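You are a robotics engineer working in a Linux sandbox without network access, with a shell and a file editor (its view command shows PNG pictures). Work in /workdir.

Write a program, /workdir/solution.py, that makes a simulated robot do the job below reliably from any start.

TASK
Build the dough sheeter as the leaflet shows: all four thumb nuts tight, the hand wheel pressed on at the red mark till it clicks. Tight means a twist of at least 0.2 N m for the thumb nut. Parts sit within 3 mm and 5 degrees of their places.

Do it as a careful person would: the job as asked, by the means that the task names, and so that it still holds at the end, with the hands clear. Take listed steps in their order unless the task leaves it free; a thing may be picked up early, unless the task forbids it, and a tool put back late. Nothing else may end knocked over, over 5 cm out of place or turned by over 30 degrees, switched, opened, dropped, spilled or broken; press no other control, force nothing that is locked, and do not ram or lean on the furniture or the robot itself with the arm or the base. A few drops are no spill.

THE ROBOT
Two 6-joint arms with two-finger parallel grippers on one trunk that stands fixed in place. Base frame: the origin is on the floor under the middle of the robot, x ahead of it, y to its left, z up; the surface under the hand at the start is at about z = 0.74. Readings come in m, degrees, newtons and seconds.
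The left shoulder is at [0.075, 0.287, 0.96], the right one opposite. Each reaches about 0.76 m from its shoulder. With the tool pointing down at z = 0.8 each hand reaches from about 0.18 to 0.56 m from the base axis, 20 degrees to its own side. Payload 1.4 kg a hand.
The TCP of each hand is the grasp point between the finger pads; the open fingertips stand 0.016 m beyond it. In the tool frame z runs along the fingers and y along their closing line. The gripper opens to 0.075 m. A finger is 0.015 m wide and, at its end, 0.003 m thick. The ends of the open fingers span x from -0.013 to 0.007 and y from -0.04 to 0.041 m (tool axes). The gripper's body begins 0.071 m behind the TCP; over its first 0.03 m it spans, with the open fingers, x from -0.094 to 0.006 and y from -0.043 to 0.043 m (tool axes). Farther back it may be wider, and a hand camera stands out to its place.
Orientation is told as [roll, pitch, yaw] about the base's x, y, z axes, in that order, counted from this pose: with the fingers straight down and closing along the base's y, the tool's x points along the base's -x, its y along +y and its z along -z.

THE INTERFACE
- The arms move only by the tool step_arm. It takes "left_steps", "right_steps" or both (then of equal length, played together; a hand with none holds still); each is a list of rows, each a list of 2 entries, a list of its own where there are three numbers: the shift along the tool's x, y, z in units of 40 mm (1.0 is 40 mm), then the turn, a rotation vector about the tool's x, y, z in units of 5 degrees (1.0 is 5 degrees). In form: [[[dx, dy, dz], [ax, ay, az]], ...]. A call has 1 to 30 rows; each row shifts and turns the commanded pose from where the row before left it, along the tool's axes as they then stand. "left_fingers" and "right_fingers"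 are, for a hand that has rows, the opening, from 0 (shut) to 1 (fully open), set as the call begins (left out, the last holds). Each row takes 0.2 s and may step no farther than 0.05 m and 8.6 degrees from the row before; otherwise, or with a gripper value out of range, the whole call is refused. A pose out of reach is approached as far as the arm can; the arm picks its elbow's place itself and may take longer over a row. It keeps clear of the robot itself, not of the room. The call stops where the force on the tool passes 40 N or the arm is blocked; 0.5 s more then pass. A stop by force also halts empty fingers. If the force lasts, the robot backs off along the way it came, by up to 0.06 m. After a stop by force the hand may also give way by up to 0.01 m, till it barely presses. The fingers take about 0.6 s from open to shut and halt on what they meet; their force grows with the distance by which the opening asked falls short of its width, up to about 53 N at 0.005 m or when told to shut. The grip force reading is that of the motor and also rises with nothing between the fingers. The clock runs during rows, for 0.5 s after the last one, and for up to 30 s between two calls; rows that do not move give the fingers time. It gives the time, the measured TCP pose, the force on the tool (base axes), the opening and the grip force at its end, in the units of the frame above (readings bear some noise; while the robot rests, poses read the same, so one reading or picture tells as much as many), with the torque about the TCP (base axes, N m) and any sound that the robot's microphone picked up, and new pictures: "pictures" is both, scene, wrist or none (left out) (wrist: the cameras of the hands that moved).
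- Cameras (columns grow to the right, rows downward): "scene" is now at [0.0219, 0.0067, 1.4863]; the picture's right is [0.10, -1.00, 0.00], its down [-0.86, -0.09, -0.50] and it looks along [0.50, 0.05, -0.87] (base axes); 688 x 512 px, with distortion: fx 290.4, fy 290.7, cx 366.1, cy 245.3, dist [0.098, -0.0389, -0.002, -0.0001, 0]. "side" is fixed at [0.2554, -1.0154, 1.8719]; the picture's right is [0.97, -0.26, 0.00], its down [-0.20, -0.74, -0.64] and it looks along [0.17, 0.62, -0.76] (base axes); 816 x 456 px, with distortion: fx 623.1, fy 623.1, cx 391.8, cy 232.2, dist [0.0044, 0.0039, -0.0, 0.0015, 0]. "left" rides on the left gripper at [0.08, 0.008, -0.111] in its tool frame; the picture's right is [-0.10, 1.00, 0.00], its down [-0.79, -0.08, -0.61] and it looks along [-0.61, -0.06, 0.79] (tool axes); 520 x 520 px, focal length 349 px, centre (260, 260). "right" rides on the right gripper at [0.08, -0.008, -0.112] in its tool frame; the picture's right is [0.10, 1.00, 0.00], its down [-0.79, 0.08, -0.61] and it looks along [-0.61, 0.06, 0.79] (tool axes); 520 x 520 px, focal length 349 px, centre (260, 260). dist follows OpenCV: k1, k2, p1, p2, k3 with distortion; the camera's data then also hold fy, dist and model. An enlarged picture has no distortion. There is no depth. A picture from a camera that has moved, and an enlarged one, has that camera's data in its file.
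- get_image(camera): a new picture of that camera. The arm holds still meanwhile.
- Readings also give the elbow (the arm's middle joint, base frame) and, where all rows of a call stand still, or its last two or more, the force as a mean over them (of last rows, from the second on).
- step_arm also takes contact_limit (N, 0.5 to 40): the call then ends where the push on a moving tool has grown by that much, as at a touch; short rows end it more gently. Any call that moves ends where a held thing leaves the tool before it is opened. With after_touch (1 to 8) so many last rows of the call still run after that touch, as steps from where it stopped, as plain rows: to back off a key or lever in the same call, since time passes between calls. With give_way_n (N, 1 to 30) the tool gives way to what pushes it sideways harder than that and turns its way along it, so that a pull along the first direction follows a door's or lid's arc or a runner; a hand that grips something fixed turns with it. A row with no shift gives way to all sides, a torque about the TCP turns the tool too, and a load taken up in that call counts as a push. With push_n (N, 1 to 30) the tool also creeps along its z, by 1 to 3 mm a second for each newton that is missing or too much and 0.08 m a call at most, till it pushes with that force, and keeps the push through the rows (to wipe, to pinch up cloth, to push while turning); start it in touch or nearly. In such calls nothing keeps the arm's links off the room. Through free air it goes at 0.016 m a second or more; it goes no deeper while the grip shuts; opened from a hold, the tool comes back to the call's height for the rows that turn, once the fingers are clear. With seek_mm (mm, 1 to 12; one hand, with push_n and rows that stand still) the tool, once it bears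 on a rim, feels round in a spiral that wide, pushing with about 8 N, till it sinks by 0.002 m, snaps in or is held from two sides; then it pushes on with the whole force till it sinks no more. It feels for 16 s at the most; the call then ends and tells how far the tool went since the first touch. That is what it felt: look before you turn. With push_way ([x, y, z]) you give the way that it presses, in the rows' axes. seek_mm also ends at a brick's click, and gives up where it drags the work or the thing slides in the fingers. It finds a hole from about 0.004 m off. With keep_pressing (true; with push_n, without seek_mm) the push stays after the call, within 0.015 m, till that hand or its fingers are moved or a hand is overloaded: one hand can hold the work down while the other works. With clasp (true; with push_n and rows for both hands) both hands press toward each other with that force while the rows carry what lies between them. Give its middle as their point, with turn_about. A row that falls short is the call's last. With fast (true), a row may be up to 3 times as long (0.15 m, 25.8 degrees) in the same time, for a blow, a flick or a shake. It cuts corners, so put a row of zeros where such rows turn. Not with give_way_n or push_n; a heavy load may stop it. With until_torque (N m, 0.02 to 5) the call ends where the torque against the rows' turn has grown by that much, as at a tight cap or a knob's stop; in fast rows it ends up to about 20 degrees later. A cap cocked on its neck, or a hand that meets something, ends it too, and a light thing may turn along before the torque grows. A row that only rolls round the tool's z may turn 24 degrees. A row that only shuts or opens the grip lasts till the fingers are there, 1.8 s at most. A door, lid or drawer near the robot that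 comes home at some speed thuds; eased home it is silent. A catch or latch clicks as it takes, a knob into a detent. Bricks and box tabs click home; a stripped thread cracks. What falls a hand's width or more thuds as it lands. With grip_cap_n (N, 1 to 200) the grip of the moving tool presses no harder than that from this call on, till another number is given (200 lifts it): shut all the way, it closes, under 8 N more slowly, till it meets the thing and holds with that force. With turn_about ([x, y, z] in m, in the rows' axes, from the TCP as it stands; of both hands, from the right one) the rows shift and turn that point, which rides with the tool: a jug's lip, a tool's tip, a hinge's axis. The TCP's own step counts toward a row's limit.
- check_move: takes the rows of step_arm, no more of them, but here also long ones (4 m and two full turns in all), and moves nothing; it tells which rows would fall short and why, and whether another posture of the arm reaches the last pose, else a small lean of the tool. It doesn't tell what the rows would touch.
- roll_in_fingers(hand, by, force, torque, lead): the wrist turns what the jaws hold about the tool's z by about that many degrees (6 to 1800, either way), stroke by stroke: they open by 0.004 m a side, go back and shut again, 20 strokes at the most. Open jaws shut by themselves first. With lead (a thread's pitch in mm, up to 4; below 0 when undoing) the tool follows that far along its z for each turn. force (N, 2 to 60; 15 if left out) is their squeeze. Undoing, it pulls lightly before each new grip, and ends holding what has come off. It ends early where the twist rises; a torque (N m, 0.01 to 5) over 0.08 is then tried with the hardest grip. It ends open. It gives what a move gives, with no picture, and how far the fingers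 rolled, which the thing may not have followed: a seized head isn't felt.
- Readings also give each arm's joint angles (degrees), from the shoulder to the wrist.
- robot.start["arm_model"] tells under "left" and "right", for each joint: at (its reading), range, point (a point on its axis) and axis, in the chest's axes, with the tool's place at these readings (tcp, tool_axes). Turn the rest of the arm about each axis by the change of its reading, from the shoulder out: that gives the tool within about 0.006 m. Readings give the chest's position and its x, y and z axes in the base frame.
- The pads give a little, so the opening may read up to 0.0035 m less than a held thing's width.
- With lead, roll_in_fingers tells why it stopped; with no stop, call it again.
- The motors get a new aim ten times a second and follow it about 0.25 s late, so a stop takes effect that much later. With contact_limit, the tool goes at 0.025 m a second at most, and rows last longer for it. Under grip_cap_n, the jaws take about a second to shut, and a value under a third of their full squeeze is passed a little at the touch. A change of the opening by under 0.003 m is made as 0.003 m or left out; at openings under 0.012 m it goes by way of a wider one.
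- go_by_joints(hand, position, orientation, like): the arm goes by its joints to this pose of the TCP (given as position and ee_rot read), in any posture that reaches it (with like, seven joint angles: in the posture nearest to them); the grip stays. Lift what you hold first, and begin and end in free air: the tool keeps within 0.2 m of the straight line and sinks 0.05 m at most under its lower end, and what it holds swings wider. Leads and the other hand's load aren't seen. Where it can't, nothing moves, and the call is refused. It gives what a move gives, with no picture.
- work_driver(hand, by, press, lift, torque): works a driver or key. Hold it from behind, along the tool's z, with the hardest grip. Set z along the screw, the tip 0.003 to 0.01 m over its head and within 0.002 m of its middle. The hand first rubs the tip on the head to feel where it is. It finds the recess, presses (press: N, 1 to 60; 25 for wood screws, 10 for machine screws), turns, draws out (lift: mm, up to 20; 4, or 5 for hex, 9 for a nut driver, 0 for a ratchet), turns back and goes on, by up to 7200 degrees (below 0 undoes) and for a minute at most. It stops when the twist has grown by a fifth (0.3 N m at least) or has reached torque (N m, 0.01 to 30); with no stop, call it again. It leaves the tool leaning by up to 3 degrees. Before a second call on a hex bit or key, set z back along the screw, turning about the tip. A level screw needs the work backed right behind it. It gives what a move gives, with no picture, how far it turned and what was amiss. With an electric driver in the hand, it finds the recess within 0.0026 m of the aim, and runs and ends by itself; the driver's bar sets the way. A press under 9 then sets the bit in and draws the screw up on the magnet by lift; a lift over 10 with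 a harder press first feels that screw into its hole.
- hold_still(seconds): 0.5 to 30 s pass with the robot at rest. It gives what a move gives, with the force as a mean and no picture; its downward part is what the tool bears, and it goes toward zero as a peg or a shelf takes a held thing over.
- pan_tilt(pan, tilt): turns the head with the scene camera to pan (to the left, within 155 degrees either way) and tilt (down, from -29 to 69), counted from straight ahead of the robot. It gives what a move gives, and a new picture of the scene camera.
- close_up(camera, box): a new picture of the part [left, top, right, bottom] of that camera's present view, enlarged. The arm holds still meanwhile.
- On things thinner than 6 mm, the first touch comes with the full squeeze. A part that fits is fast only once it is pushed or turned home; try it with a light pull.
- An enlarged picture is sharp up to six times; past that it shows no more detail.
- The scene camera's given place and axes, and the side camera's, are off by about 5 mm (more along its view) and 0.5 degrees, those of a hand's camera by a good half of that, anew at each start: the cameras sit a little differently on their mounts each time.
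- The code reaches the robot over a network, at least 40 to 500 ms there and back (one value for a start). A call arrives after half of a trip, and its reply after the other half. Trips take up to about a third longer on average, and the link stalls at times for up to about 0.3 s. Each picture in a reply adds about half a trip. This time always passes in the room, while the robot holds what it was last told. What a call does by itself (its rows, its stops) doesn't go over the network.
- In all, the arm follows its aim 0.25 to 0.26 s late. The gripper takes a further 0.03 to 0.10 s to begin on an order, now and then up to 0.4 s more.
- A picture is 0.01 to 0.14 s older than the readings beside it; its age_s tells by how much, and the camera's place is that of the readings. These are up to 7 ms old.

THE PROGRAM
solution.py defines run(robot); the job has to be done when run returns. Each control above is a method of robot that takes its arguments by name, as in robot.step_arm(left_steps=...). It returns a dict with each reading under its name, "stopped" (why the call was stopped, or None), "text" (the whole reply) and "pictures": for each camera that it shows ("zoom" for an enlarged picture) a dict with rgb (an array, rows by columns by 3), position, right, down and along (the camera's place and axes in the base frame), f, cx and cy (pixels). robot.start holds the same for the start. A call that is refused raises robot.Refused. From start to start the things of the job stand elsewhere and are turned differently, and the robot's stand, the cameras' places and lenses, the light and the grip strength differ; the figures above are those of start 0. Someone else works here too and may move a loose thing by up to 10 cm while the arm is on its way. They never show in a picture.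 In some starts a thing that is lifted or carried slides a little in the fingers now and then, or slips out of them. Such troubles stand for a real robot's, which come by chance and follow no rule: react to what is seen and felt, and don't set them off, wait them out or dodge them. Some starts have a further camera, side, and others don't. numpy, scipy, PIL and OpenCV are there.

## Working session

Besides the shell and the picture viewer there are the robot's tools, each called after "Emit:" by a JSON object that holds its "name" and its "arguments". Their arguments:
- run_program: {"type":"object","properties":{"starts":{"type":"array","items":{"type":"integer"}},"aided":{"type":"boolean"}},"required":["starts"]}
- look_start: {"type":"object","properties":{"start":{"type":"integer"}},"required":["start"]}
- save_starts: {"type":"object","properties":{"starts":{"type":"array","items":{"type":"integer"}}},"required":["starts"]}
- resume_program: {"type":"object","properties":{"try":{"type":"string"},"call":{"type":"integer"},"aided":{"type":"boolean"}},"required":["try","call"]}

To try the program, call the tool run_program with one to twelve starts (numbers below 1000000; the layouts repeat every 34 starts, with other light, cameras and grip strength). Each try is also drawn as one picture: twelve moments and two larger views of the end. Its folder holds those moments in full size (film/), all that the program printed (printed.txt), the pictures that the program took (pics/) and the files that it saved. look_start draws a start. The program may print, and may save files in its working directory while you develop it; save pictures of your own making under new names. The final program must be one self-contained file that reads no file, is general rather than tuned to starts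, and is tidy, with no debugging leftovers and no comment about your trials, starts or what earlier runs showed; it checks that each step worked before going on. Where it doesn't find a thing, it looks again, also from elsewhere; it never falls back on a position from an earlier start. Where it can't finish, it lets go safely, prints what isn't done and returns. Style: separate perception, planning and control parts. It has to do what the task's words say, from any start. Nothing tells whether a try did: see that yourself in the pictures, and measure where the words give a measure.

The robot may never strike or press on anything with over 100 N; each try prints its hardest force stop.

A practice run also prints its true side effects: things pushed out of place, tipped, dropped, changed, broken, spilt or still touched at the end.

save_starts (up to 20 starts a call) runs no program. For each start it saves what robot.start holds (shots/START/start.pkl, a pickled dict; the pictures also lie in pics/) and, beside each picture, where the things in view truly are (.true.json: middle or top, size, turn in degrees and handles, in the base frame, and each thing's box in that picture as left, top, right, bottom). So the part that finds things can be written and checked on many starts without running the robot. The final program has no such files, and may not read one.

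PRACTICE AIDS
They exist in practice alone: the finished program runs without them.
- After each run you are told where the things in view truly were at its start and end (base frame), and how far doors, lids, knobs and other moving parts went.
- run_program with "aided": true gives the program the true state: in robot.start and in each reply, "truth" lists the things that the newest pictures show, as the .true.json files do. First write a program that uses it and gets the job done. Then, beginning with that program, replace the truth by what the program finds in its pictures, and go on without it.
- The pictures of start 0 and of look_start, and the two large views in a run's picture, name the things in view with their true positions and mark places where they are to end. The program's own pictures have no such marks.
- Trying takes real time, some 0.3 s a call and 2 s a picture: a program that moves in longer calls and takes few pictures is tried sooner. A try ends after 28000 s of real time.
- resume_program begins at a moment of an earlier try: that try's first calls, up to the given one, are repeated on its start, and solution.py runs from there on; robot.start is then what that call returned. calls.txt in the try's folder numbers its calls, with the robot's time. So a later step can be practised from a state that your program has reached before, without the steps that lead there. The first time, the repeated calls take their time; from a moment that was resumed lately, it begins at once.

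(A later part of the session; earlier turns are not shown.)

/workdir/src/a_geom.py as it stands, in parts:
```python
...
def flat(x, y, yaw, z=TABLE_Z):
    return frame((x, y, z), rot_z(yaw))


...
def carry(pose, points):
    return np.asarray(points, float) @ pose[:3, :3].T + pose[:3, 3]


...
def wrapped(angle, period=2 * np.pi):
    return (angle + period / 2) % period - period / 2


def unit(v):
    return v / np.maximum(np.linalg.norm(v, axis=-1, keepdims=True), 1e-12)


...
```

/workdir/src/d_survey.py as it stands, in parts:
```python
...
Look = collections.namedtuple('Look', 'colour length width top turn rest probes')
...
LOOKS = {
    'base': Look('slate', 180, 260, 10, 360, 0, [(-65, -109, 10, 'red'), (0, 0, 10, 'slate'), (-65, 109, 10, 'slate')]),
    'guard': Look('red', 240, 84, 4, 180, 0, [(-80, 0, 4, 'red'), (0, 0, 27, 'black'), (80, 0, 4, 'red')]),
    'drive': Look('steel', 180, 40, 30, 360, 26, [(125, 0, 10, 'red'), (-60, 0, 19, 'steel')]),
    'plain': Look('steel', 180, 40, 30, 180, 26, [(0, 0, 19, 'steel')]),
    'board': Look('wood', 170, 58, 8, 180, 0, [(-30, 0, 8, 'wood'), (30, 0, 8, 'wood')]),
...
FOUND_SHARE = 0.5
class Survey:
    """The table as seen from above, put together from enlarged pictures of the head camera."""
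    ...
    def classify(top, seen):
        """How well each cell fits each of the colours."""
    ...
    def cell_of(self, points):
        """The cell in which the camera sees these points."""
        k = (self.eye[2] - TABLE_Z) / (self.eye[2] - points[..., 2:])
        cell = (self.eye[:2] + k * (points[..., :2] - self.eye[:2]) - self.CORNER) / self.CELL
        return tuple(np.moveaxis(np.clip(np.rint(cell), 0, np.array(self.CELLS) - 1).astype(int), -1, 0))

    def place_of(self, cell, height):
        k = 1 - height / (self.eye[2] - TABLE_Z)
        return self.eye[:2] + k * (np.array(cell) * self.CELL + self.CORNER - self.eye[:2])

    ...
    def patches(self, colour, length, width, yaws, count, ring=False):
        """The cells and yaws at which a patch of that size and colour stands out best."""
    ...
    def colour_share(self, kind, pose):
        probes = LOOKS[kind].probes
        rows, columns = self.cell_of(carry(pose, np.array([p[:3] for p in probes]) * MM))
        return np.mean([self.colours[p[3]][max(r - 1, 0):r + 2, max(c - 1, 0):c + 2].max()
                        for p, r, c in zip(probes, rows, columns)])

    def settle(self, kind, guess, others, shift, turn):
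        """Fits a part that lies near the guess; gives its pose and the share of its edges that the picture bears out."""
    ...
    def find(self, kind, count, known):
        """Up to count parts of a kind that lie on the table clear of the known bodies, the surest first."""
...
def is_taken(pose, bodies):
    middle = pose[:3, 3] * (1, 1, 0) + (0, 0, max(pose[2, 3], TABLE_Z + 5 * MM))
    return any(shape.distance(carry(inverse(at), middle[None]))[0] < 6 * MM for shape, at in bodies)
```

```bash
cd /workdir; cat src/d_survey.py dev/core.py dev/kin.py dev/xlib.py dev/t6.py solution.py
```

```text
# ======================================================================================
# Perception: finding the parts on the table with the head camera
# ======================================================================================

# Colours as logarithms relative to the table's: brightness, red over green, blue over green; then their spreads.
COLOURS = {'table': ((0, 0, 0), (0.3, 0.05, 0.07)), 'white': ((0.3, -0.1, 0.22), (0.22, 0.07, 0.09)),
           'black': ((-1.1, -0.12, 0.25), (0.35, 0.1, 0.14)), 'wood': ((-0.15, 0.13, -0.17), (0.3, 0.06, 0.09)),
           'steel': ((-0.15, -0.11, 0.23), (0.3, 0.06, 0.08)), 'brass': ((-0.4, 0.16, -0.9), (0.5, 0.13, 0.3)),
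           'red': ((-1.05, 0.8, 0.13), (0.5, 0.25, 0.2)), 'slate': ((-0.5, -0.18, 0.29), (0.25, 0.07, 0.09))}

Look = collections.namedtuple('Look', 'colour length width top turn rest probes')
KNOB = (44, 0, 36, 'red')
LOOKS = {
    'base': Look('slate', 180, 260, 10, 360, 0, [(-65, -109, 10, 'red'), (0, 0, 10, 'slate'), (-65, 109, 10, 'slate')]),
    'guard': Look('red', 240, 84, 4, 180, 0, [(-80, 0, 4, 'red'), (0, 0, 27, 'black'), (80, 0, 4, 'red')]),
    'drive': Look('steel', 180, 40, 30, 360, 26, [(125, 0, 10, 'red'), (-60, 0, 19, 'steel')]),
    'plain': Look('steel', 180, 40, 30, 180, 26, [(0, 0, 19, 'steel')]),
    'board': Look('wood', 170, 58, 8, 180, 0, [(-30, 0, 8, 'wood'), (30, 0, 8, 'wood')]),
    'wheel': Look('black', 100, 100, 10, 360, 0, [(0, 0, 25, 'black'), KNOB, KNOB]),
    'block': Look('white', 80, 24, 36, 180, 0, [(-15, 0, 36, 'white'), (15, 0, 36, 'white')]),
    'clamp': Look('black', 80, 24, 16, 180, 0, [(-12, 0, 16, 'black'), (12, 0, 16, 'black')]),
    'spacer': Look('brass', 80, 24, 8, 180, 0, [(-12, 0, 8, 'brass'), (12, 0, 8, 'brass')]),
    'nut': Look('brass', 27, 27, 10, 0, 0, [(0, 8.5, 14, 'brass'), (0, -8.5, 14, 'brass')]),
}
KIT = {'base': 1, 'guard': 1, 'drive': 1, 'plain': 1, 'board': 2, 'wheel': 1, 'block': 4, 'clamp': 2, 'spacer': 2, 'nut': 4}
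FOUND_SHARE = 0.5


class Survey:
    """The table as seen from above, put together from enlarged pictures of the head camera."""

    CELL = 2 * MM
    CORNER = np.array([0.1, -0.8])
    CELLS = (450, 880)

    def __init__(self, views):
        self.views = views
        self.eye = views[0].pose[:3, 3]
        grid = np.moveaxis(np.indices(self.CELLS), 0, -1) * self.CELL + self.CORNER
        grid = np.dstack([grid, np.full(self.CELLS, TABLE_Z)])
        top, depth = np.zeros(grid.shape, np.float32), np.zeros(self.CELLS)
        for view in views:
            pixels = view.project(grid)
            inside = np.minimum(pixels, view.size - 1 - pixels).min(2) * view.shows(pixels)
            better = inside > depth
            top[better], depth[better] = view.sample(view.smooth, pixels)[better], inside[better]
        self.colours = self.classify(top, depth > 0)

    @staticmethod
    def classify(top, seen):
        """How well each cell fits each of the colours."""
        logs = np.log(top + 4)
        tone = np.dstack([logs[..., 1], logs[..., 0] - logs[..., 1], logs[..., 2] - logs[..., 1]])
        warmth = tone[..., 1] - tone[..., 2]
        middle = np.median(tone[seen & (warmth > np.percentile(warmth[seen], 55))], 0)
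        bare = (seen & (np.abs(tone - middle) < (0.7, 0.05, 0.08)).all(2)).astype(np.float32)
        weight = cv2.GaussianBlur(bare, (0, 0), 25)[..., None]
        tone -= (cv2.GaussianBlur(tone * bare[..., None], (0, 0), 25) + 1e-3 * middle) / (weight + 1e-3)
        return {name: (np.exp(-0.125 * (((tone - mean) / spread) ** 2).sum(2) ** 2) * seen).astype(np.float32)
                for name, (mean, spread) in COLOURS.items()}

    def cell_of(self, points):
        """The cell in which the camera sees these points."""
        k = (self.eye[2] - TABLE_Z) / (self.eye[2] - points[..., 2:])
        cell = (self.eye[:2] + k * (points[..., :2] - self.eye[:2]) - self.CORNER) / self.CELL
        return tuple(np.moveaxis(np.clip(np.rint(cell), 0, np.array(self.CELLS) - 1).astype(int), -1, 0))

    def place_of(self, cell, height):
        k = 1 - height / (self.eye[2] - TABLE_Z)
        return self.eye[:2] + k * (np.array(cell) * self.CELL + self.CORNER - self.eye[:2])

    def table_outline(self):
        bare = cv2.morphologyEx((self.colours['table'] > 0.4).astype(np.uint8), cv2.MORPH_OPEN, np.ones((5, 5)))
        outline = max(cv2.findContours(bare, cv2.RETR_EXTERNAL, cv2.CHAIN_APPROX_SIMPLE)[0], key=cv2.contourArea)
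        return (cv2.convexHull(outline)[:, 0, ::-1] * self.CELL + self.CORNER).astype(np.float32)

    def best_view(self, point):
        def depth(view):
            pixel = view.project(point)
            return np.minimum(pixel, view.size - pixel).min()
        return max(self.views, key=depth)

    def patches(self, colour, length, width, yaws, count, ring=False):
        """The cells and yaws at which a patch of that size and colour stands out best."""
        reach = int((np.hypot(length, width) / 2 + 12) * MM / self.CELL)
        u, v = (np.indices((2 * reach + 1,) * 2) - reach) * self.CELL / MM
        best, way = np.full(self.CELLS, -1, np.float32), np.zeros(self.CELLS)
        for yaw in yaws:
            a, b = u * np.cos(yaw) + v * np.sin(yaw), v * np.cos(yaw) - u * np.sin(yaw)
            out = np.hypot(a, b) - length / 2 if length == width else np.maximum(abs(a) - length / 2, abs(b) - width / 2)
            inner, band = (out < 0) & (out > (-12 if ring else -1e3)), (out > 3) & (out < 12)
            score = cv2.filter2D(colour, -1, (inner / inner.sum() - 0.7 * band / band.sum()).astype(np.float32))
            way[score > best] = yaw
            best = np.maximum(best, score)
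        found = []
        while len(found) < count and best.max() > 0.15:
            cell = np.unravel_index(np.argmax(best), self.CELLS)
            found.append((cell, way[cell]))
            cv2.circle(best, (int(cell[1]), int(cell[0])), int(max(width, 30) * 0.6 * MM / self.CELL), -1, -1)
        return found

    def colour_share(self, kind, pose):
        probes = LOOKS[kind].probes
        rows, columns = self.cell_of(carry(pose, np.array([p[:3] for p in probes]) * MM))
        return np.mean([self.colours[p[3]][max(r - 1, 0):r + 2, max(c - 1, 0):c + 2].max()
                        for p, r, c in zip(probes, rows, columns)])

    def settle(self, kind, guess, others, shift, turn):
        """Fits a part that lies near the guess; gives its pose and the share of its edges that the picture bears out."""
        view, bodies, pivot = self.best_view(guess[:3, 3]), [(SHAPES[kind], guess)], frame(guess[:3, 3])
        size = np.linalg.norm(SHAPES[kind].high[:2])
        twists = twist_grid((shift, 2 * MM), (shift, 2 * MM), None, None, None, (turn, 2.5 * MM / size))
        results = []
        for start in search_twist(view, bodies, others, pivot, twists, 2, keep=2):
            fit = fit_edges([view], bodies, others, pivot, (0.01, 0.01, 0.003, 0.005, 0.005, 0.2 * (turn > 0)),
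                            start=start, spreads=(3, 1.5))
            pose = fit.motion @ guess
            results.append((view.share([(SHAPES[kind], pose)], others), pose))
        share, pose = max(results, key=lambda r: r[0])
        on_ray = self.eye + (pose[:3, 3] - self.eye) * (self.eye[2] - guess[2, 3]) / (self.eye[2] - pose[2, 3])
        return share, shifted(frame(guess[:3, 3], rot_z(yaw_of(pose) - yaw_of(guess)) @ guess[:3, :3]), on_ray - guess[:3, 3])

    def find(self, kind, count, known):
        """Up to count parts of a kind that lie on the table clear of the known bodies, the surest first."""
        look = LOOKS[kind]
        yaws = np.arange(0, 180, 9) * DEG if look.length != look.width else [0]
        results = []
        for cell, yaw in self.patches(self.colours[look.colour], look.length, look.width, yaws, count + 4, kind == 'wheel'):
            turns = np.arange(0, 360, 6) if kind == 'wheel' else np.arange(0, max(look.turn, 1), 180)
            guess = max((flat(*self.place_of(cell, look.top * MM), yaw + t * DEG, TABLE_Z + look.rest * MM) for t in turns),
                        key=lambda pose: self.colour_share(kind, pose))
            if not is_taken(guess, known):
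                share, pose = self.settle(kind, guess, known, 10 * MM, 14 * DEG * (look.turn > 0))
                results.append((share * (0.4 + 0.6 * self.colour_share(kind, pose)), pose))
        found = []
        for share, pose in sorted(results, key=lambda r: -r[0]):
            if share > FOUND_SHARE and len(found) < count and not is_taken(pose, known + [(SHAPES[kind], p) for p in found]):
                found.append(pose)
        return found

    def find_leaflet(self, known):
        paper = np.maximum.reduce([self.colours[name] for name in ('white', 'steel', 'slate', 'red')])
        paper = cv2.morphologyEx(paper, cv2.MORPH_CLOSE, np.ones((5, 5)))
        outline = np.rint((self.table_outline() - self.CORNER) / self.CELL).astype(np.int32)[:, ::-1]
        paper *= cv2.fillConvexPoly(np.zeros(self.CELLS, np.float32), outline, 1)
        stains = (cv2.morphologyEx(paper, cv2.MORPH_OPEN, np.ones((31, 31))) > 0.3).astype(np.uint8)
        results = []
        for stain in cv2.findContours(stains, cv2.RETR_EXTERNAL, cv2.CHAIN_APPROX_NONE)[0]:
            points = stain[:, 0, ::-1] * self.CELL + self.CORNER
            for yaw in np.arange(-36, 37, 12) * DEG:
                local = points @ rot_z(yaw)[:2, :2]
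                front = local[local[:, 0] < local[:, 0].min() + 0.05]
                if np.ptp(front[:, 1]) > 0.3:
                    middle = rot_z(yaw)[:2, :2] @ (np.median(front[:, 0]), (front[:, 1].min() + front[:, 1].max()) / 2)
                    results.append(self.settle('leaflet', flat(*middle, yaw) @ LEAFLET_LEAN, known, 30 * MM, 8 * DEG))
        share, pose = max(results, key=lambda r: r[0], default=(0, None))
        return pose if share > FOUND_SHARE else None


def is_taken(pose, bodies):
    middle = pose[:3, 3] * (1, 1, 0) + (0, 0, max(pose[2, 3], TABLE_Z + 5 * MM))
    return any(shape.distance(carry(inverse(at), middle[None]))[0] < 6 * MM for shape, at in bodies)
import sys,os,pickle,time
sys.path[:0]=['/workdir/src','/workdir/dev']
import glob
exec(compile(''.join(open(f).read() for f in sorted(glob.glob('/workdir/src/*.py'))),'/workdir/dev/_all.py','exec'))
open('/workdir/dev/_all.py','w').write(''.join(open(f).read() for f in sorted(glob.glob('/workdir/src/*.py'))))
from sheet import sheet
np.set_printoptions(precision=4,suppress=True,linewidth=170)
def draw(view,bodies,others=(),k=2,im=None,col=(0,255,0)):
    if im is None: im=cv2.resize(view.rgb,None,fx=k,fy=k,interpolation=cv2.INTER_CUBIC)
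    p,t,_=view.visible_edges(bodies,others,most=5000)
    for u in view.project(p): cv2.circle(im,tuple(np.rint(((u+0.5)*k-0.5)*16).astype(int).tolist()),12,col,-1,cv2.LINE_AA,4)
    return im
import json
KIND={'sheeter base':'base','bearing block':'block','gap spacer':'spacer','clamp bar':'clamp','dough board':'board','plain roller':'plain','drive roller':'drive','roller guard':'guard','thumb nut':'nut','hand wheel':'wheel'}
def truth(s):
    th={}
    for f in glob.glob(f'/workdir/shots/{s}/pics/*.true.json'):
        for t in json.load(open(f))['things']: th[(t['name'],tuple(t['centre']))]=t
    out=[]
    for (n,c),t in sorted(th.items()):
        k=KIND[n]; a=(t['yaw']+(0 if k in('board','guard') else 90))*DEG
        p=flat(c[0],c[1],a,0.766 if k in('plain','drive') else 0.74)
        if k=='drive': p=p@frame((-0.0145,0,0))
        out.append((k,p))
    return out
import numpy as np
from scipy.spatial.transform import Rotation as Rot
R0=np.diag([-1.,1,-1])
SIDE={'left':1,'right':-1}
LO=np.radians([-148,-88,2,-88,-88,-118]); HI=np.radians([148,118,175,88,88,118])
def rx(a): c,s=np.cos(a),np.sin(a); return np.array([[1,0,0],[0,c,-s],[0,s,c]])
def ry(a): c,s=np.cos(a),np.sin(a); return np.array([[c,0,s],[0,1,0],[-s,0,c]])
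def rz(a): c,s=np.cos(a),np.sin(a); return np.array([[c,-s,0],[s,c,0],[0,0,1]])
def canon(h,q):
    s=-SIDE[h]
    return np.radians([s*q[0],q[1],q[3],q[4],s*(q[5]-90),s*q[6]])
def fk(h,a,full=False):
    p0=np.array([0.06,0.3*SIDE[h],0.96]); R1=rz(a[0])
    p1=p0+R1@[0.02,0,0]; R2=R1@ry(a[1])
    p2=p1+R2@[0,0,0.264]; R3=R2@ry(a[2])
    p3=p2+R3@[-0.06,0,0.245]; R4=R3@ry(a[3]-np.pi)
    p4=p3+R4@[0,0,-0.074]; R5=R4@rx(-a[4]); R6=R5@rz(-a[5])
    p=p4+R6@[-0.044,0,-0.1663]
    if full: return p,R6@R0,[p0,p1,p2,p3,p4,p4],[R1[:,2],R1[:,1],R1[:,1],R1[:,1],-R4[:,0],-R5[:,2]]
    return p,R6@R0
def ik(h,p,R):
    w=p+R@[-0.044,0,-0.1663]-[0.06,0.3*SIDE[h],0.96]
    a0=np.arctan2(w[1],w[0]); Rl=rz(-a0)@R@R0
    z=Rl[:,2]
    a4=np.arcsin(np.clip(z[1],-1,1)); pit=np.arctan2(z[0],z[2])
    M=(ry(pit)@rx(-a4)).T@Rl
    a5=-np.arctan2(M[1,0],M[0,0])
    r=np.hypot(w[0],w[1])-0.02+0.074*np.sin(pit); zz=w[2]+0.074*np.cos(pit)
    L1,L2=0.264,np.hypot(0.245,0.06); d=np.hypot(r,zz)
    c=(d*d-L1*L1-L2*L2)/(2*L1*L2)
    if abs(c)>1: return None
    e=np.arccos(c); a2=e+np.arctan2(0.06,0.245)
    a1=np.arctan2(r,zz)-np.arctan2(L2*np.sin(e),L1+L2*np.cos(e))
    return np.array([a0,a1,a2,pit+np.pi-a1-a2,a4,a5])
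def margin(h,p,R):
    a=ik(h,np.array(p,float),R)
    if a is None: return -99
    return np.degrees(min((a-LO).min(),(HI-a).min(),a[2]-np.radians(24)))
import numpy as np, cv2, time, pickle
from scipy.spatial.transform import Rotation as Rot
np.set_printoptions(precision=4,suppress=True,linewidth=160)
R0=np.diag([-1.,1,-1])
def Rof(rpy): return Rot.from_euler('xyz',rpy,degrees=True).as_matrix()@R0
def rpy(R): return Rot.from_matrix(R@R0).as_euler('xyz',degrees=True)
def rows(p,R,p1,R1,n=None,step=0.04):
    rv=Rot.from_matrix(R.T@R1).as_rotvec()
    if n is None: n=int(max(1,np.ceil(np.linalg.norm(p1-p)/step),np.ceil(np.degrees(np.linalg.norm(rv))/8)))
    out=[];Rc=R
    for i in range(n):
        out.append([[float(x) for x in Rc.T@(p1-p)/n/0.04],[float(x) for x in np.degrees(rv/n)/5]])
        Rc=Rc@Rot.from_rotvec(rv/n).as_matrix()
    return out
class X:
    def __init__(s,robot):
        s.robot=robot; s.r=robot.start; s.log=[]
    def pose(s,h): return np.array(s.r[h+'_position']),Rof(s.r[h+'_ee_rot'])
    def go(s,h,p,e,fingers=None,step=0.04,**kw):
        p0,Ra=s.pose(h)
        a={h+'_steps':rows(p0,Ra,np.array(p,float),Rof(e) if np.ndim(e)==1 else e,step=step)}
        if fingers is not None: a[h+'_fingers']=fingers
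        s.r=s.robot.step_arm(**a,**kw); s.show(h,p); return s.r
    def show(s,h,p=None):
        r=s.r
        print(h,r['time_s'],'to',p,'at',r[h+'_position'],r[h+'_ee_rot'],'F',r[h+'_wrist_force'],'w',r[h+'_gripper_width'],r[h+'_grasp_force'],r['stopped'])
    def park(s):
        a={}
        for h,sg in (('left',1),('right',-1)):
            a[h+'_steps']=rows(*s.pose(h),np.array([0.22,sg*0.55,1.02]),Rof([0,0,sg*50]),15)
        s.r=s.robot.step_arm(**a)
    def zoom(s,cam,pic,P,half):
        u,v=px(pic,P)
        H,W=pic['rgb'].shape[:2]
        hw,hh=half,half*H/W
        u=min(max(u,hw),W-hw); v=min(max(v,hh),H-hh)
        return s.robot.close_up(camera=cam,box=[int(u-hw),int(v-hh),int(u+hw),int(v+hh)])['pictures']['zoom']
def px(pic,P):
    d=np.array(P)-pic['position']; z=d@pic['along']
    return pic['cx']+pic['f']*(d@pic['right'])/z, pic['cy']+pic['f']*(d@pic['down'])/z
from kin import fk,ik,canon,margin
def jrows(h,r,p,R,n=None):
    a0=canon(h,r[h+'_joint angles']); a1=ik(h,np.array(p,float),R)
    for n in ([n] if n else range(1,31)):
        P=[fk(h,a0+(a1-a0)*k/n) for k in range(n+1)]
        out=[rows(*P[k],*P[k+1],1)[0] for k in range(n)]
        if max(np.linalg.norm(o[0])*0.04/0.045 for o in out)<1 and max(np.linalg.norm(o[1])*5/8 for o in out)<1: break
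    return out
from core import *
ims=[]; OUT={}
for s in (2,7,12,14):
    L=pickle.load(open(f'/workdir/runs/007_start{s}/log.pkl','rb'))
    V=[View(p) for t,p,r in L if t.startswith('s_')]
    t0=time.time(); S=Survey(V); known=[]; kinds=[]
    for k,n in KIT.items():
        f=S.find(k,n,known)
        if len(f)<n: print('missing',k,len(f))
        known+=[(SHAPES[k],p) for p in f]; kinds+=[k]*len(f)
    t1=time.time(); lf=S.find_leaflet(known)
    if lf is None: print('no leaflet')
    else: known.append((SHAPES['leaflet'],lf)); kinds.append('leaflet')
    t2=time.time()
    fit=fit_edges(V,known,(),V[0].pose,[.005]*3+[.009]*3,[(.01,.01,0,0,0,.05) if k!='leaflet' else (.01,.01,.01,.03,.03,.03) for k in kinds],spreads=(3,2,1.3))
    for v in V: v.pose=inverse(fit.motion)@v.pose
    known=[(a[0],p) for a,p in zip(known,fit.poses)]
    print(s,'t',t1-t0,t2-t1,time.time()-t2,twist_between(V[0].given,V[0].pose)*[1e3,1e3,1e3,57,57,57])
    print([(k,round(S.best_view(p[:3,3]).share([(sh,p)],known),2),round(S.colour_share(k,p),2) if k!='leaflet' else 0) for k,(sh,p) in zip(kinds,known)].__str__().replace('np.float64','').replace('np.float32','').replace("'",'').replace('(','').replace(')',''))
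    A=[];Bq=[]
    for k,p in truth(s):
        q=min([b[1] for b,kk in zip(known,kinds) if kk==k],key=lambda q:np.linalg.norm(q[:3,3]-p[:3,3])); A.append(p[:2,3]); Bq.append(q[:2,3])
    A=np.array(A);Bq=np.array(Bq); a=(A-A.mean(0))@[1,1j]; b=(Bq-Bq.mean(0))@[1,1j]; z=np.vdot(a,b)/np.vdot(a,a)
    print(' offset',(Bq-A).mean(0)*1e3,'scale',abs(z),'rot',np.angle(z)/DEG,'res',np.round(np.abs(b-a*z/abs(z))*1e3,1))
    OUT[s]=[(k,p) for k,(sh,p) in zip(kinds,known)]
    im=np.dstack([S.colours['red']+S.colours['brass']+S.colours['white']+.3*S.colours['table'],S.colours['brass']+S.colours['white']+S.colours['wood']*.7+.3*S.colours['table'],S.colours['white']+S.colours['black']+.5*S.colours['steel']])
    im=np.ascontiguousarray(np.clip(im*255,0,255).astype(np.uint8))
    for sh,p in known: im[S.cell_of(carry(p,sh.edges(carry(inverse(p),S.eye))[0]))]=(0,255,255)
    cv2.polylines(im,[np.rint((S.table_outline()-S.CORNER)/S.CELL).astype(np.int32)[:,::-1]],True,(255,0,255))
    ims.append(im[::-1,::-1])
sheet(ims,None,2,450); pickle.dump(OUT,open('/tmp/worlds.pkl','wb'))
import sys,os
sys.path.insert(0,'/workdir/dev')
from xlib import *
def run(robot):
    x=X(robot); L=[]; t0=time.time()
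    def keep(tag,pic): L.append((tag,pic,{k:v for k,v in x.r.items() if k not in('pictures','text')}))
    def jgo(h,p,e,**kw):
        x.r=robot.step_arm(**{h+'_steps':jrows(h,x.r,p,Rof(e))},**kw); return x.r
    def park(h):
        s=1 if h=='left' else -1
        jgo(h,[0.07,s*0.5,1.0],[0,0,s*88])
    for h in ('left','right'):
        p,R=x.pose(h)
        if p[2]<0.95: jgo(h,[p[0]-0.05,p[1],1.0],[0,0,0])
        park(h)
    x.r=robot.pan_tilt(pan=8,tilt=56); sc=x.r['pictures']['scene']; keep('scene',sc)
    for X_ in (0.35,0.62):
        for Y in (0.58,0.28,-0.04,-0.36):
            keep('s_%.2f_%.2f'%(X_,Y),x.zoom('scene',sc,[X_,Y,0.74],sc['f']*0.3))
    rng=np.random.default_rng(int(sc['f']*10))
    for h,s in (('left',1),('right',-1)):
        jgo(h,[0.35,s*0.3,0.98],[0,-10,0])
        for i in range(NP):
            while 1:
                p=[rng.uniform(0.35,0.6),rng.uniform(0.0,0.5) if s>0 else rng.uniform(-0.35,0.15),rng.uniform(0.92,0.96)]
                if p[1]<-0.2: p[2]-=0.06
                R=Rot.from_euler('z',rng.uniform(-100,100),degrees=True).as_matrix()@Rof([0,-rng.uniform(0,30),0])
                R=Rot.from_euler('y',-rng.uniform(0,15),degrees=True).as_matrix()@R
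                if margin(h,p,R)>5: break
            r=jgo(h,p,rpy(R),pictures='wrist',**{h+'_fingers':[1,0.35,0.0,0.6][i%4]}); keep('c%d_%s'%(i,h),r['pictures'][h]); x.show(h,np.array(p))
        jgo(h,[0.35,s*0.3,0.98],[0,-10,0]); park(h)
    pickle.dump(L,open('log.pkl','wb')); print(time.time()-t0)
NP=14
```

View /workdir/start0/pics/000_scene.png

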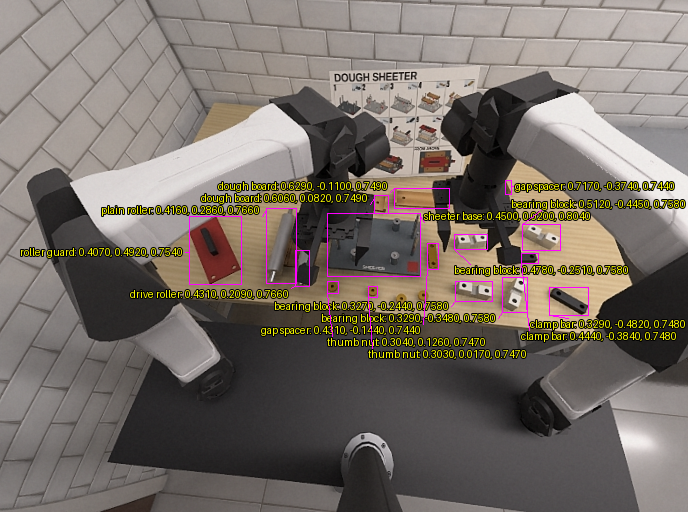

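View /workdir/start0/pics/000_side.png

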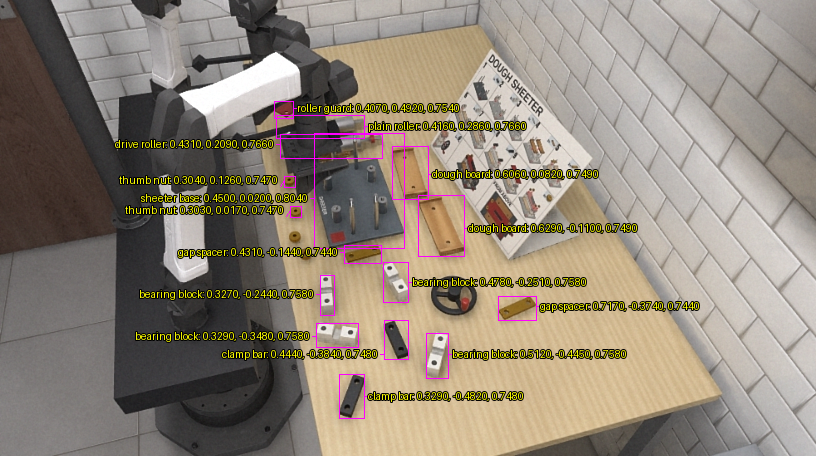

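```bash
cd /workdir; cat dev/sheet.py; ls runs/003_start0/pics runs/004_start0/pics runs/002_start1/pics | head -60; ls pics; ls shots/0 shots/0/pics; cd dev; python t6.py
```

```text
import pickle,cv2,numpy as np,sys
def sheet(ims,tags=None,cols=3,h=520,out='/tmp/a.png'):
    o=[]
    for i,im in enumerate(ims):
        w=int(round(im.shape[1]*h/im.shape[0])); im=cv2.resize(np.ascontiguousarray(im),(w,h),interpolation=cv2.INTER_AREA if h<im.shape[0] else cv2.INTER_CUBIC)
        if tags: cv2.putText(im,str(tags[i]),(4,16),0,0.55,(0,255,255),2)
        o.append(im)
    W=max(i.shape[1] for i in o)
    o=[np.pad(i,((0,0),(0,W-i.shape[1]),(0,0))) for i in o]
    while len(o)%cols: o.append(np.zeros_like(o[0]))
    cv2.imwrite(out,np.vstack([np.hstack(o[i:i+cols]) for i in range(0,len(o),cols)])[...,::-1])
runs/002_start1/pics:
000_left.json
000_left.png
000_right.json
000_right.png
000_scene.json
000_scene.png
000_side.json
000_side.png

runs/003_start0/pics:
000_left.json
000_left.png
000_right.json
000_right.png
000_scene.json
000_scene.png
000_side.json
000_side.png
001_left.json
001_left.png
001_right.json
001_right.png
001_scene.json
001_scene.png
002_scene.json
002_scene.png
003_zoom.json
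003_zoom.png
004_zoom.json
004_zoom.png
005_zoom.json
005_zoom.png
006_zoom.json
006_zoom.png
007_zoom.json
007_zoom.png
008_scene.json
008_scene.png
009_zoom.json
009_zoom.png
010_zoom.json
010_zoom.png
011_zoom.json
011_zoom.png
012_zoom.json
012_zoom.png
013_zoom.json
013_zoom.png

runs/004_start0/pics:
000_left.json
000_left.png
000_right.json
000_right.png
000_scene.json
000_scene.png
000_side.json
000_side.png
002_right.json
shots/0:
pics
start.pkl

shots/0/pics:
000_left.json
000_left.png
000_left.true.json
000_right.json
000_right.png
000_right.true.json
000_scene.json
000_scene.png
000_scene.true.json
000_side.json
000_side.png
000_side.true.json
missing block 2
2 t 10.59925103187561 0.42616939544677734 0.7380855083465576 [ 0.7612 -2.7937  2.1728  0.2483  0.1389 -0.0568]
[base, 0.8, 0.99, guard, 0.89, 1.0, drive, 0.83, 0.99, plain, 0.83, 1.0, board, 0.92, 1.0, board, 0.88, 1.0, wheel, 0.8, 1.0, block, 0.83, 1.0, block, 0.81, 1.0, clamp, 0.93, 1.0, clamp, 0.77, 0.99, spacer, 0.96, 1.0, spacer, 0.92, 1.0, nut, 0.77, 1.0, nut, 0.73, 1.0, nut, 0.72, 1.0, nut, 0.73, 1.0, leaflet, 0.66, 0]
 offset [-20.6233  21.5386] scale 0.8818822150260441 rot -5.94144456967845 res [ 58.7  50.5 208.8 201.1  59.1  38.6  33.9  10.8  24.   46.2  39.1  29.1  36.1  24.7  39.5  37.4]
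no leaflet
7 t 8.796232223510742 0.5388529300689697 0.9163093566894531 [ 1.3009  0.8989  3.4772 -0.0809  0.1986  0.0057]
[base, 0.82, 1.0, guard, 0.91, 1.0, drive, 0.62, 0.49, plain, 0.82, 1.0, board, 0.9, 1.0, board, 0.89, 1.0, wheel, 0.77, 1.0, block, 0.86, 1.0, block, 0.84, 1.0, block, 0.8, 1.0, block, 0.72, 1.0, clamp, 0.93, 1.0, clamp, 0.78, 1.0, spacer, 0.9, 1.0, spacer, 0.9, 0.93, nut, 0.88, 1.0, nut, 0.9, 1.0, nut, 0.87, 1.0, nut, 0.84, 1.0]
 offset [0.834  4.3721] scale 0.9997439576781232 rot 0.2270484483074218 res [0.1 0.4 0.2 0.1 0.4 0.2 0.3 0.2 0.4 0.4 0.7 0.7 0.2 0.6 0.5 0.8]
missing block 3
no leaflet
12 t 10.563296794891357 0.5778486728668213 0.7281312942504883 [-2.2066 -1.4317  4.4398  0.0988 -0.0187 -0.0038]
[base, 0.7, 0.99, guard, 0.89, 1.0, drive, 0.75, 0.99, plain, 0.71, 1.0, board, 0.85, 0.98, board, 0.85, 0.99, wheel, 0.77, 1.0, block, 0.9, 0.95, block, 0.79, 0.97, block, 0.75, 1.0, clamp, 0.94, 1.0, clamp, 0.9, 1.0, spacer, 0.94, 0.99, spacer, 0.84, 1.0, nut, 0.79, 1.0, nut, 0.77, 1.0, nut, 0.79, 1.0, nut, 0.76, 1.0]
 offset [-0.5599 -2.7323] scale 1.002025260607063 rot 0.6160094925776506 res [106.9   9.8   9.    8.3   8.9   7.4   5.6   5.2   6.9   8.4   7.8   7.8   7.5   6.4   9.4   8.2]
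missing block 3
no leaflet
14 t 7.962023973464966 0.005674600601196289 0.6777901649475098 [ 3.5895  2.4187 -3.7951 -0.1606  0.0987  0.0108]
[base, 0.82, 1.0, guard, 0.95, 1.0, drive, 0.84, 0.98, plain, 0.81, 1.0, board, 0.9, 1.0, board, 0.87, 1.0, wheel, 0.79, 1.0, block, 0.86, 1.0, block, 0.82, 1.0, block, 0.8, 1.0, clamp, 0.95, 1.0, clamp, 0.9, 1.0, spacer, 0.94, 1.0, spacer, 0.83, 1.0, nut, 0.77, 1.0, nut, 0.75, 1.0, nut, 0.75, 1.0, nut, 0.74, 1.0]
 offset [5.2067 0.6592] scale 0.9909055103594557 rot 1.044775278569723 res [ 9.1 78.6 11.2 12.8  8.3 10.5  7.9  5.8  2.2  7.9  9.8  3.1  5.9  3.5  3.2  1.9]
```

View /tmp/a.png

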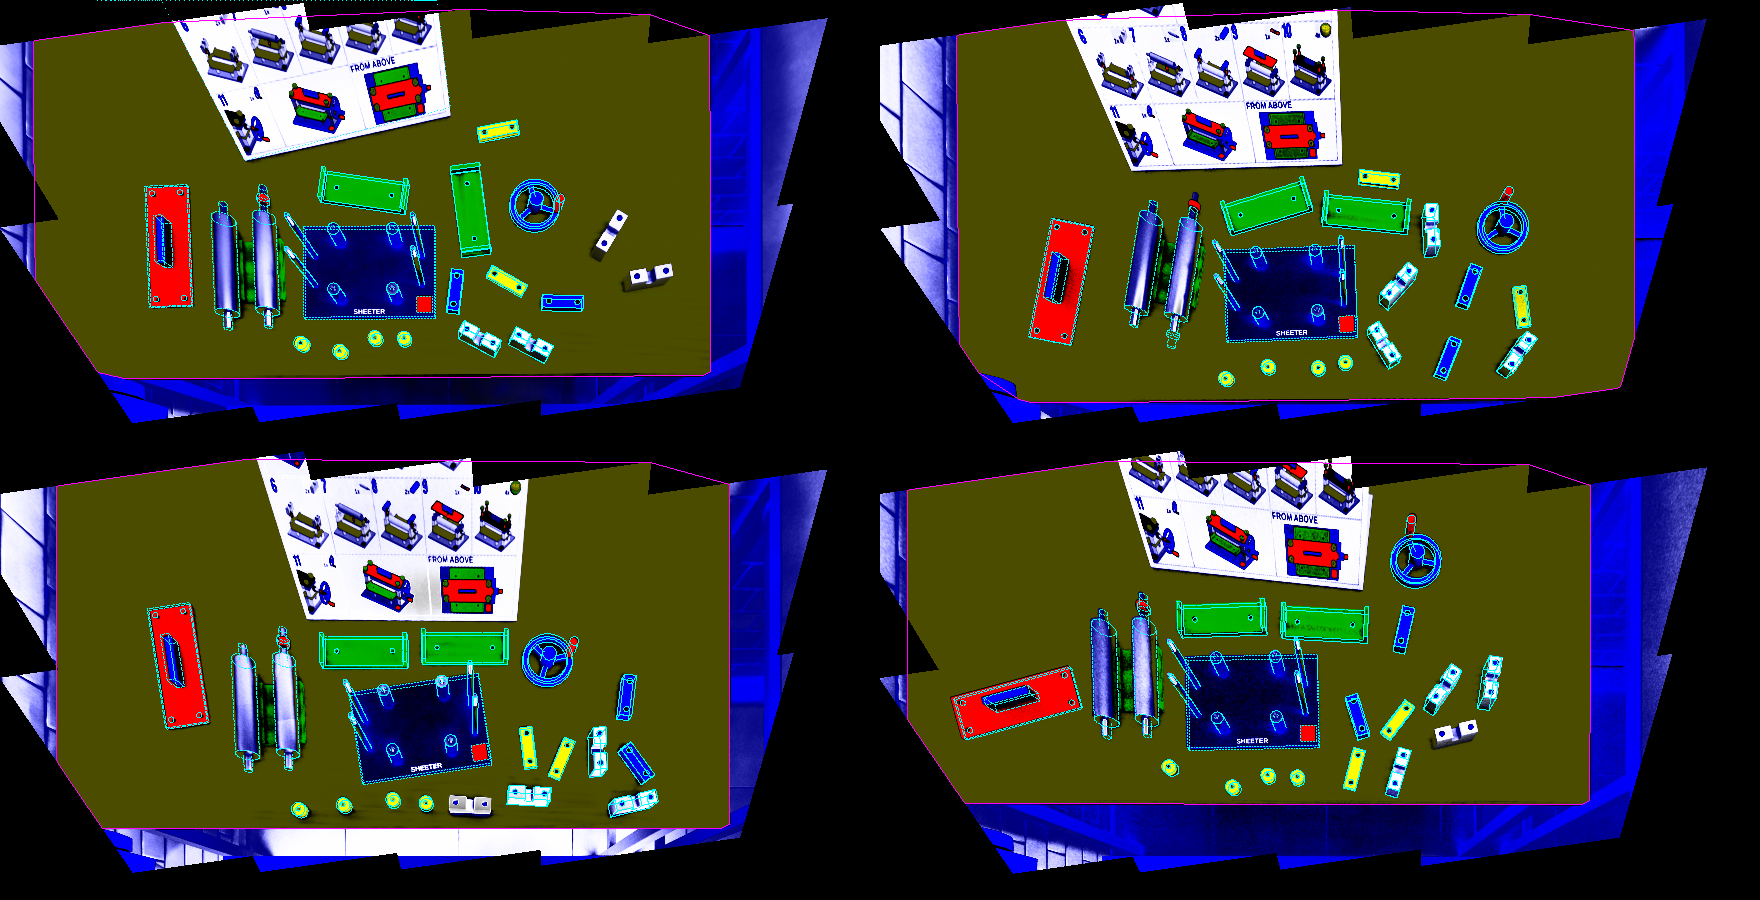

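```bash
cd /workdir && python - <<'E'
s=open('src/d_survey.py').read()
s=s.replace("""        self.colours = self.classify(top, depth > 0)
""","""        self.colours = self.classify(top, depth > 0)
        self.colours['pale'] = np.maximum.reduce([self.colours['white'], 0.8 * self.colours['steel'], 0.6 * self.colours['slate']])
        self.outline = self.table_outline()
        self.open = cv2.fillConvexPoly(np.zeros(self.CELLS, np.float32), self.cells_of(self.outline), 1)
""")
s=s.replace("""    def table_outline(self):""","""    def cells_of(self, outline):
        return np.ascontiguousarray(np.rint((outline - self.CORNER) / self.CELL).astype(np.int32)[:, ::-1])

    def strike_out(self, shape, pose):
        \"\"\"Leaves the cells that a known body covers out of further searches.\"\"\"
        low, high = shape.low * (0.9, 0.9, 1), np.minimum(shape.high * (0.9, 0.9, 1), (1, 1, 12 * MM))
        rows, columns = self.cell_of(carry(pose, list(itertools.product(*zip(low, high)))))
        cv2.fillConvexPoly(self.open, cv2.convexHull(np.column_stack([columns, rows]).astype(np.int32)), 0)

    def table_outline(self):""")
s=s.replace("'block': Look('white', 80, 24, 36,","'block': Look('pale', 80, 26, 30,")
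a=s.index("    def find(self, kind"); b=s.index("def is_taken")
s=s[:a]+'''    def find(self, kind, count, known):
        """Up to count parts of a kind that lie on the table clear of the known bodies, the surest first."""
        look = LOOKS[kind]
        yaws = np.arange(0, 180, 9) * DEG if look.length != look.width else [0]
        colour = self.colours[look.colour] * self.open
        results = []
        for cell, yaw in self.patches(colour, look.length, look.width, yaws, count + 3, kind == 'wheel'):
            guesses = [flat(*self.place_of(cell, look.top * MM), yaw + turn * DEG, TABLE_Z + look.rest * MM)
                       for turn in np.arange(0, max(look.turn, 1), 6 if kind == 'wheel' else 180)]
            if kind == 'wheel':
                guesses = [max(guesses, key=lambda pose: self.colour_share(kind, pose))]
            for guess in guesses:
                if not is_taken(guess, known):
                    share, pose = self.settle(kind, guess, known, 12 * MM, 14 * DEG * (look.turn > 0))
                    results.append((share * (0.3 + 0.7 * self.colour_share(kind, pose)), pose))
        found = []
        for share, pose in sorted(results, key=lambda r: -r[0]):
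            if share > FOUND_SHARE and len(found) < count and not is_taken(pose, known + [(SHAPES[kind], p) for p in found]):
                found.append(pose)
                self.strike_out(SHAPES[kind], pose)
        return found

    def find_leaflet(self):
        """The leaflet is the large white stain on the table; the side of it that faces the robot is its foot."""
        stains = cv2.morphologyEx((self.colours['table'] < 0.3).astype(np.uint8) * self.open, cv2.MORPH_CLOSE, np.ones((5, 5)))
        count, labels = cv2.connectedComponents(cv2.morphologyEx(stains, cv2.MORPH_OPEN, np.ones((9, 9))).astype(np.uint8))
        paper = np.bincount(labels.ravel(), (self.colours['white'] * self.open).ravel(), count)[1:]
        if count < 2 or paper.max() * self.CELL ** 2 < 0.015:
            return None
        points = np.argwhere(labels == np.argmax(paper) + 1) * self.CELL + self.CORNER
        results = []
        hull = cv2.approxPolyDP(cv2.convexHull(points.astype(np.float32)), 8 * MM, True)[:, 0]
        for a, b in zip(hull, np.roll(hull, 1, 0)):
            yaw = wrapped(np.arctan2(*(b - a)[::-1]) - np.pi / 2, np.pi)
            if abs(yaw) < 50 * DEG and np.linalg.norm(b - a) > 0.2 and (a + b)[0] / 2 < points[:, 0].mean():
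                along = unit(b - a) * 0.21
                for middle in (a + along, b - along):
                    results.append(self.settle('leaflet', flat(*middle, yaw) @ LEAFLET_LEAN, (), 14 * MM, 2 * DEG))
        share, pose = max(results, key=lambda r: r[0], default=(0, None))
        if share < 0.3:
            return None
        self.strike_out(SHAPES['leaflet'], pose)
        return pose


'''+s[b:]
s=s.replace("""        low, high = shape.low * (0.9, 0.9, 1), np.minimum(shape.high * (0.9, 0.9, 1), (1, 1, 12 * MM))
""","""        low, high = shape.low, np.minimum(shape.high, (1, 1, 12 * MM))
""")
open('src/d_survey.py','w').write(s)
t=open('dev/t6.py').read()
t=t.replace("""    t0=time.time(); S=Survey(V); known=[]; kinds=[]
""","""    t0=time.time(); S=Survey(V); known=[]; kinds=[]; lf=S.find_leaflet()
""").replace("t1=time.time(); lf=S.find_leaflet(known)","t1=time.time()")
open('dev/t6.py','w').write(t)
E
cd dev; python t6.py
```

```text
2 t 11.724897623062134 4.0531158447265625e-06 0.9941954612731934 [ 1.0094 -3.2874  2.0425  0.2703  0.1443 -0.0163]
[base, 0.8, 0.99, guard, 0.89, 1.0, drive, 0.82, 0.99, plain, 0.83, 1.0, board, 0.91, 1.0, board, 0.87, 1.0, wheel, 0.78, 1.0, block, 0.87, 0.99, block, 0.83, 1.0, block, 0.8, 1.0, block, 0.73, 0.97, clamp, 0.94, 1.0, clamp, 0.78, 0.99, spacer, 0.95, 1.0, spacer, 0.9, 1.0, nut, 0.77, 1.0, nut, 0.73, 1.0, nut, 0.73, 1.0, nut, 0.72, 1.0, leaflet, 0.96, 0]
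 offset [ 0.6229 -2.1035] scale 0.999904094486886 rot 0.2202966439796205 res [0.2 0.4 0.4 0.3 0.4 0.6 0.9 0.1 0.5 0.4 0.2 0.3 0.3 0.3 0.3 0.2]
7 t 11.597375631332397 2.384185791015625e-06 0.7381932735443115 [ 1.6403  0.9917  3.584  -0.0789  0.217  -0.0091]
[base, 0.82, 1.0, guard, 0.91, 1.0, drive, 0.76, 0.99, plain, 0.82, 1.0, board, 0.9, 1.0, board, 0.89, 1.0, wheel, 0.77, 1.0, block, 0.85, 1.0, block, 0.84, 1.0, block, 0.8, 1.0, block, 0.71, 1.0, clamp, 0.93, 1.0, clamp, 0.78, 1.0, spacer, 0.9, 1.0, spacer, 0.9, 0.93, nut, 0.88, 1.0, nut, 0.9, 1.0, nut, 0.86, 1.0, nut, 0.84, 1.0, leaflet, 0.96, 0]
 offset [0.9403 4.3962] scale 0.9997061400330041 rot 0.20822992593459957 res [0.1 0.4 0.2 0.1 0.4 0.2 0.4 0.2 0.2 0.4 0.7 0.7 0.2 0.6 0.4 0.8]
12 t 9.479310512542725 2.1457672119140625e-06 0.8627660274505615 [-1.938  -1.4979  4.6361  0.1063  0.0028 -0.0088]
[base, 0.7, 0.99, guard, 0.89, 1.0, drive, 0.76, 0.99, plain, 0.72, 1.0, board, 0.85, 0.98, board, 0.85, 0.99, wheel, 0.78, 1.0, block, 0.9, 0.95, block, 0.79, 0.97, block, 0.75, 1.0, block, 0.89, 0.76, clamp, 0.94, 1.0, clamp, 0.91, 1.0, spacer, 0.92, 0.99, spacer, 0.84, 1.0, nut, 0.79, 1.0, nut, 0.77, 1.0, nut, 0.8, 1.0, nut, 0.75, 1.0, leaflet, 0.95, 0]
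 offset [-1.7746  4.3765] scale 1.0005647516727745 rot -0.005805488929516471 res [0.3 0.3 0.3 0.4 0.3 0.6 0.4 0.3 0.2 0.1 0.5 0.6 0.4 0.6 0.6 0.3]
14 t 11.446829319000244 3.0994415283203125e-06 0.9737536907196045 [ 3.8013  2.5214 -3.3704 -0.1741  0.1222  0.0165]
[base, 0.82, 1.0, guard, 0.95, 1.0, drive, 0.83, 0.98, plain, 0.81, 1.0, board, 0.91, 1.0, board, 0.87, 1.0, wheel, 0.79, 1.0, block, 0.86, 1.0, block, 0.83, 1.0, block, 0.8, 1.0, block, 0.71, 1.0, clamp, 0.95, 1.0, clamp, 0.9, 1.0, spacer, 0.94, 1.0, spacer, 0.82, 1.0, nut, 0.77, 1.0, nut, 0.76, 1.0, nut, 0.75, 1.0, nut, 0.74, 1.0, leaflet, 0.92, 0]
 offset [-0.232  -0.6944] scale 1.0003393502381184 rot -0.08648988638979183 res [0.7 0.4 0.3 0.7 0.7 0.3 0.3 0.5 0.3 0.3 0.3 0.3 0.3 0.5 0.5 0.9]
```

```bash
cd /workdir/dev; cat t2.py | head -30; python - <<'E'
import pickle
L=pickle.load(open('/workdir/runs/007_start2/log.pkl','rb'))
t,p,r=L[10]; print(t,{k:v for k,v in p.items() if k!='rgb'}); print(r)
S=pickle.load(open('/workdir/shots/0/start.pkl','rb')); print(S.keys()); print(S['arm_model']['right'])
E
```

```text
from core import *
import models0 as M, inspect
from t1 import world,L
poses=pickle.load(open('/tmp/poses.pkl','rb'))
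m=np.zeros((520,520),np.uint8)
cv2.fillPoly(m,[np.array([(0,370),(165,195),(180,205),(175,375),(335,375),(335,215),(355,195),(520,360),(520,520),(0,520)])],1)
m=cv2.dilate(m,np.ones((21,21)))
V={}
for tag,pic,r in L:
    if tag=='scene': continue
    v=View(pic)
    if '_z' in tag:
        par=[k for k in poses if k.startswith(tag.split('_')[0]+'_')][0]; p=V[par]
        v.pose=p.pose@inverse(p.given)@v.given
        yy,xx=np.mgrid[:520,:520]; d=np.dstack([(xx-v.centre[0])/v.f,(yy-v.centre[1])/v.f,np.ones((520,520))])@(inverse(p.given)@v.given)[:3,:3].T
        v.blind=p.sample(m,p.pixels(d))>0
    else:
        v.pose=poses[tag]
        if not tag.startswith('s_'): v.blind=m>0
    V[tag]=v
B=world()
def dims(fn,free,places,fixed={},views=None,show=None):
    d={k:p.default for k,p in inspect.signature(fn).parameters.items()}; d.update(fixed)
    obs=[]
    for tag,v in V.items():
        for at in places:
            oth=[b for b in B if np.linalg.norm(b[1][:3,3]-at[:3,3])>0.02]
            sc,n=v.agreement([(fn(**d),at)],oth,4)
            if n>60 and sc>0.5: obs.append([tag,v,at.copy(),oth,at])
    for spread in (6,4,3,2,1.5,1.5):
c1_left {'position': array([0.3854, 0.1238, 1.0424]), 'right': array([-0.849 ,  0.5282,  0.0173]), 'down': array([0.3558, 0.5471, 0.7578]), 'along': array([ 0.3908,  0.6495, -0.6523]), 'f': 348.6, 'cx': 260.0, 'cy': 260.0, 'age_s': 0.028}
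{'stopped': None, 'time_s': 24.1, 'left_position': [0.4369, 0.2101, 0.9498], 'left_ee_rot': [-0.2, -11.6, 63.5], 'left_wrist_force': [-2.2, 0.4, -0.9], 'left_torque': [-0.03, -0.01, 0.0], 'left_gripper_width': 0.0259, 'left_grasp_force': 0.0, 'left_joint angles': [12.0, 25.3, 0.0, 79.2, 72.4, 101.1, 75.2], 'left_elbow': [0.1901, 0.272, 1.1991], 'right_position': [0.0693, -0.4969, 0.9986], 'right_ee_rot': [0.0, -0.1, -88.0], 'right_wrist_force': [0.6, 0.0, -0.1], 'right_torque': [-0.01, 0.02, 0.0], 'right_gripper_width': 0.075, 'right_grasp_force': 0.1, 'right_joint angles': [-87.4, -6.7, 0.0, 106.6, 79.9, 90.0, 0.6], 'right_elbow': [0.0603, -0.2891, 1.2221], "left joints allow a turn about the tool's z of": [200.0, -40.0], 'chest position': [0.0001, -0.0002, 0.9601], 'chest axes': [[1.0, 0.0, 0.0], [0.0, 1.0, 0.0], [0.0, 0.0, 1.0]], 'head pan, tilt': [7.9, 56.0]}
dict_keys(['stopped', 'text', 'time_s', 'left_position', 'left_ee_rot', 'left_wrist_force', 'left_torque', 'left_gripper_width', 'left_grasp_force', 'left_joint angles', 'left_elbow', 'right_position', 'right_ee_rot', 'right_wrist_force', 'right_torque', 'right_gripper_width', 'right_grasp_force', 'right_joint angles', 'right_elbow', 'chest position', 'chest axes', 'head pan, tilt', 'pictures', 'arm_model'])
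{'at': [28.53, 12.21, 0.0, 81.12, 86.47, 90.19, 28.4], 'range': [[-148.0, 173.0], [-88.0, 118.0], [0.0, 0.0], [2.0, 175.0], [-88.0, 88.0], [2.0, 178.0], [-118.0, 118.0]], 'point': [[0.06, -0.3, -0.0409], [0.0776, -0.2904, 0.0], [0.0776, -0.2904, 0.0], [0.1266, -0.2638, 0.258], [0.3446, -0.1453, 0.3037], [0.3795, -0.1263, 0.2298], [0.345, -0.1452, 0.1944]], 'axis': [[0.0, 0.0, 1.0], [-0.4776, 0.8786, 0.0], [0.0, 0.0, 0.0], [-0.4776, 0.8786, 0.0], [-0.4776, 0.8786, 0.0], [-0.8786, -0.4775, -0.0035], [0.0046, -0.0012, -1.0]], 'slides': [False, False, False, False, False, False, False], 'tcp': [0.3016, -0.1455, 0.0632], 'tool_axes': [[-1.0, -0.0022, -0.0046], [-0.0022, 1.0, -0.0012], [0.0046, -0.0012, -1.0]]}
```

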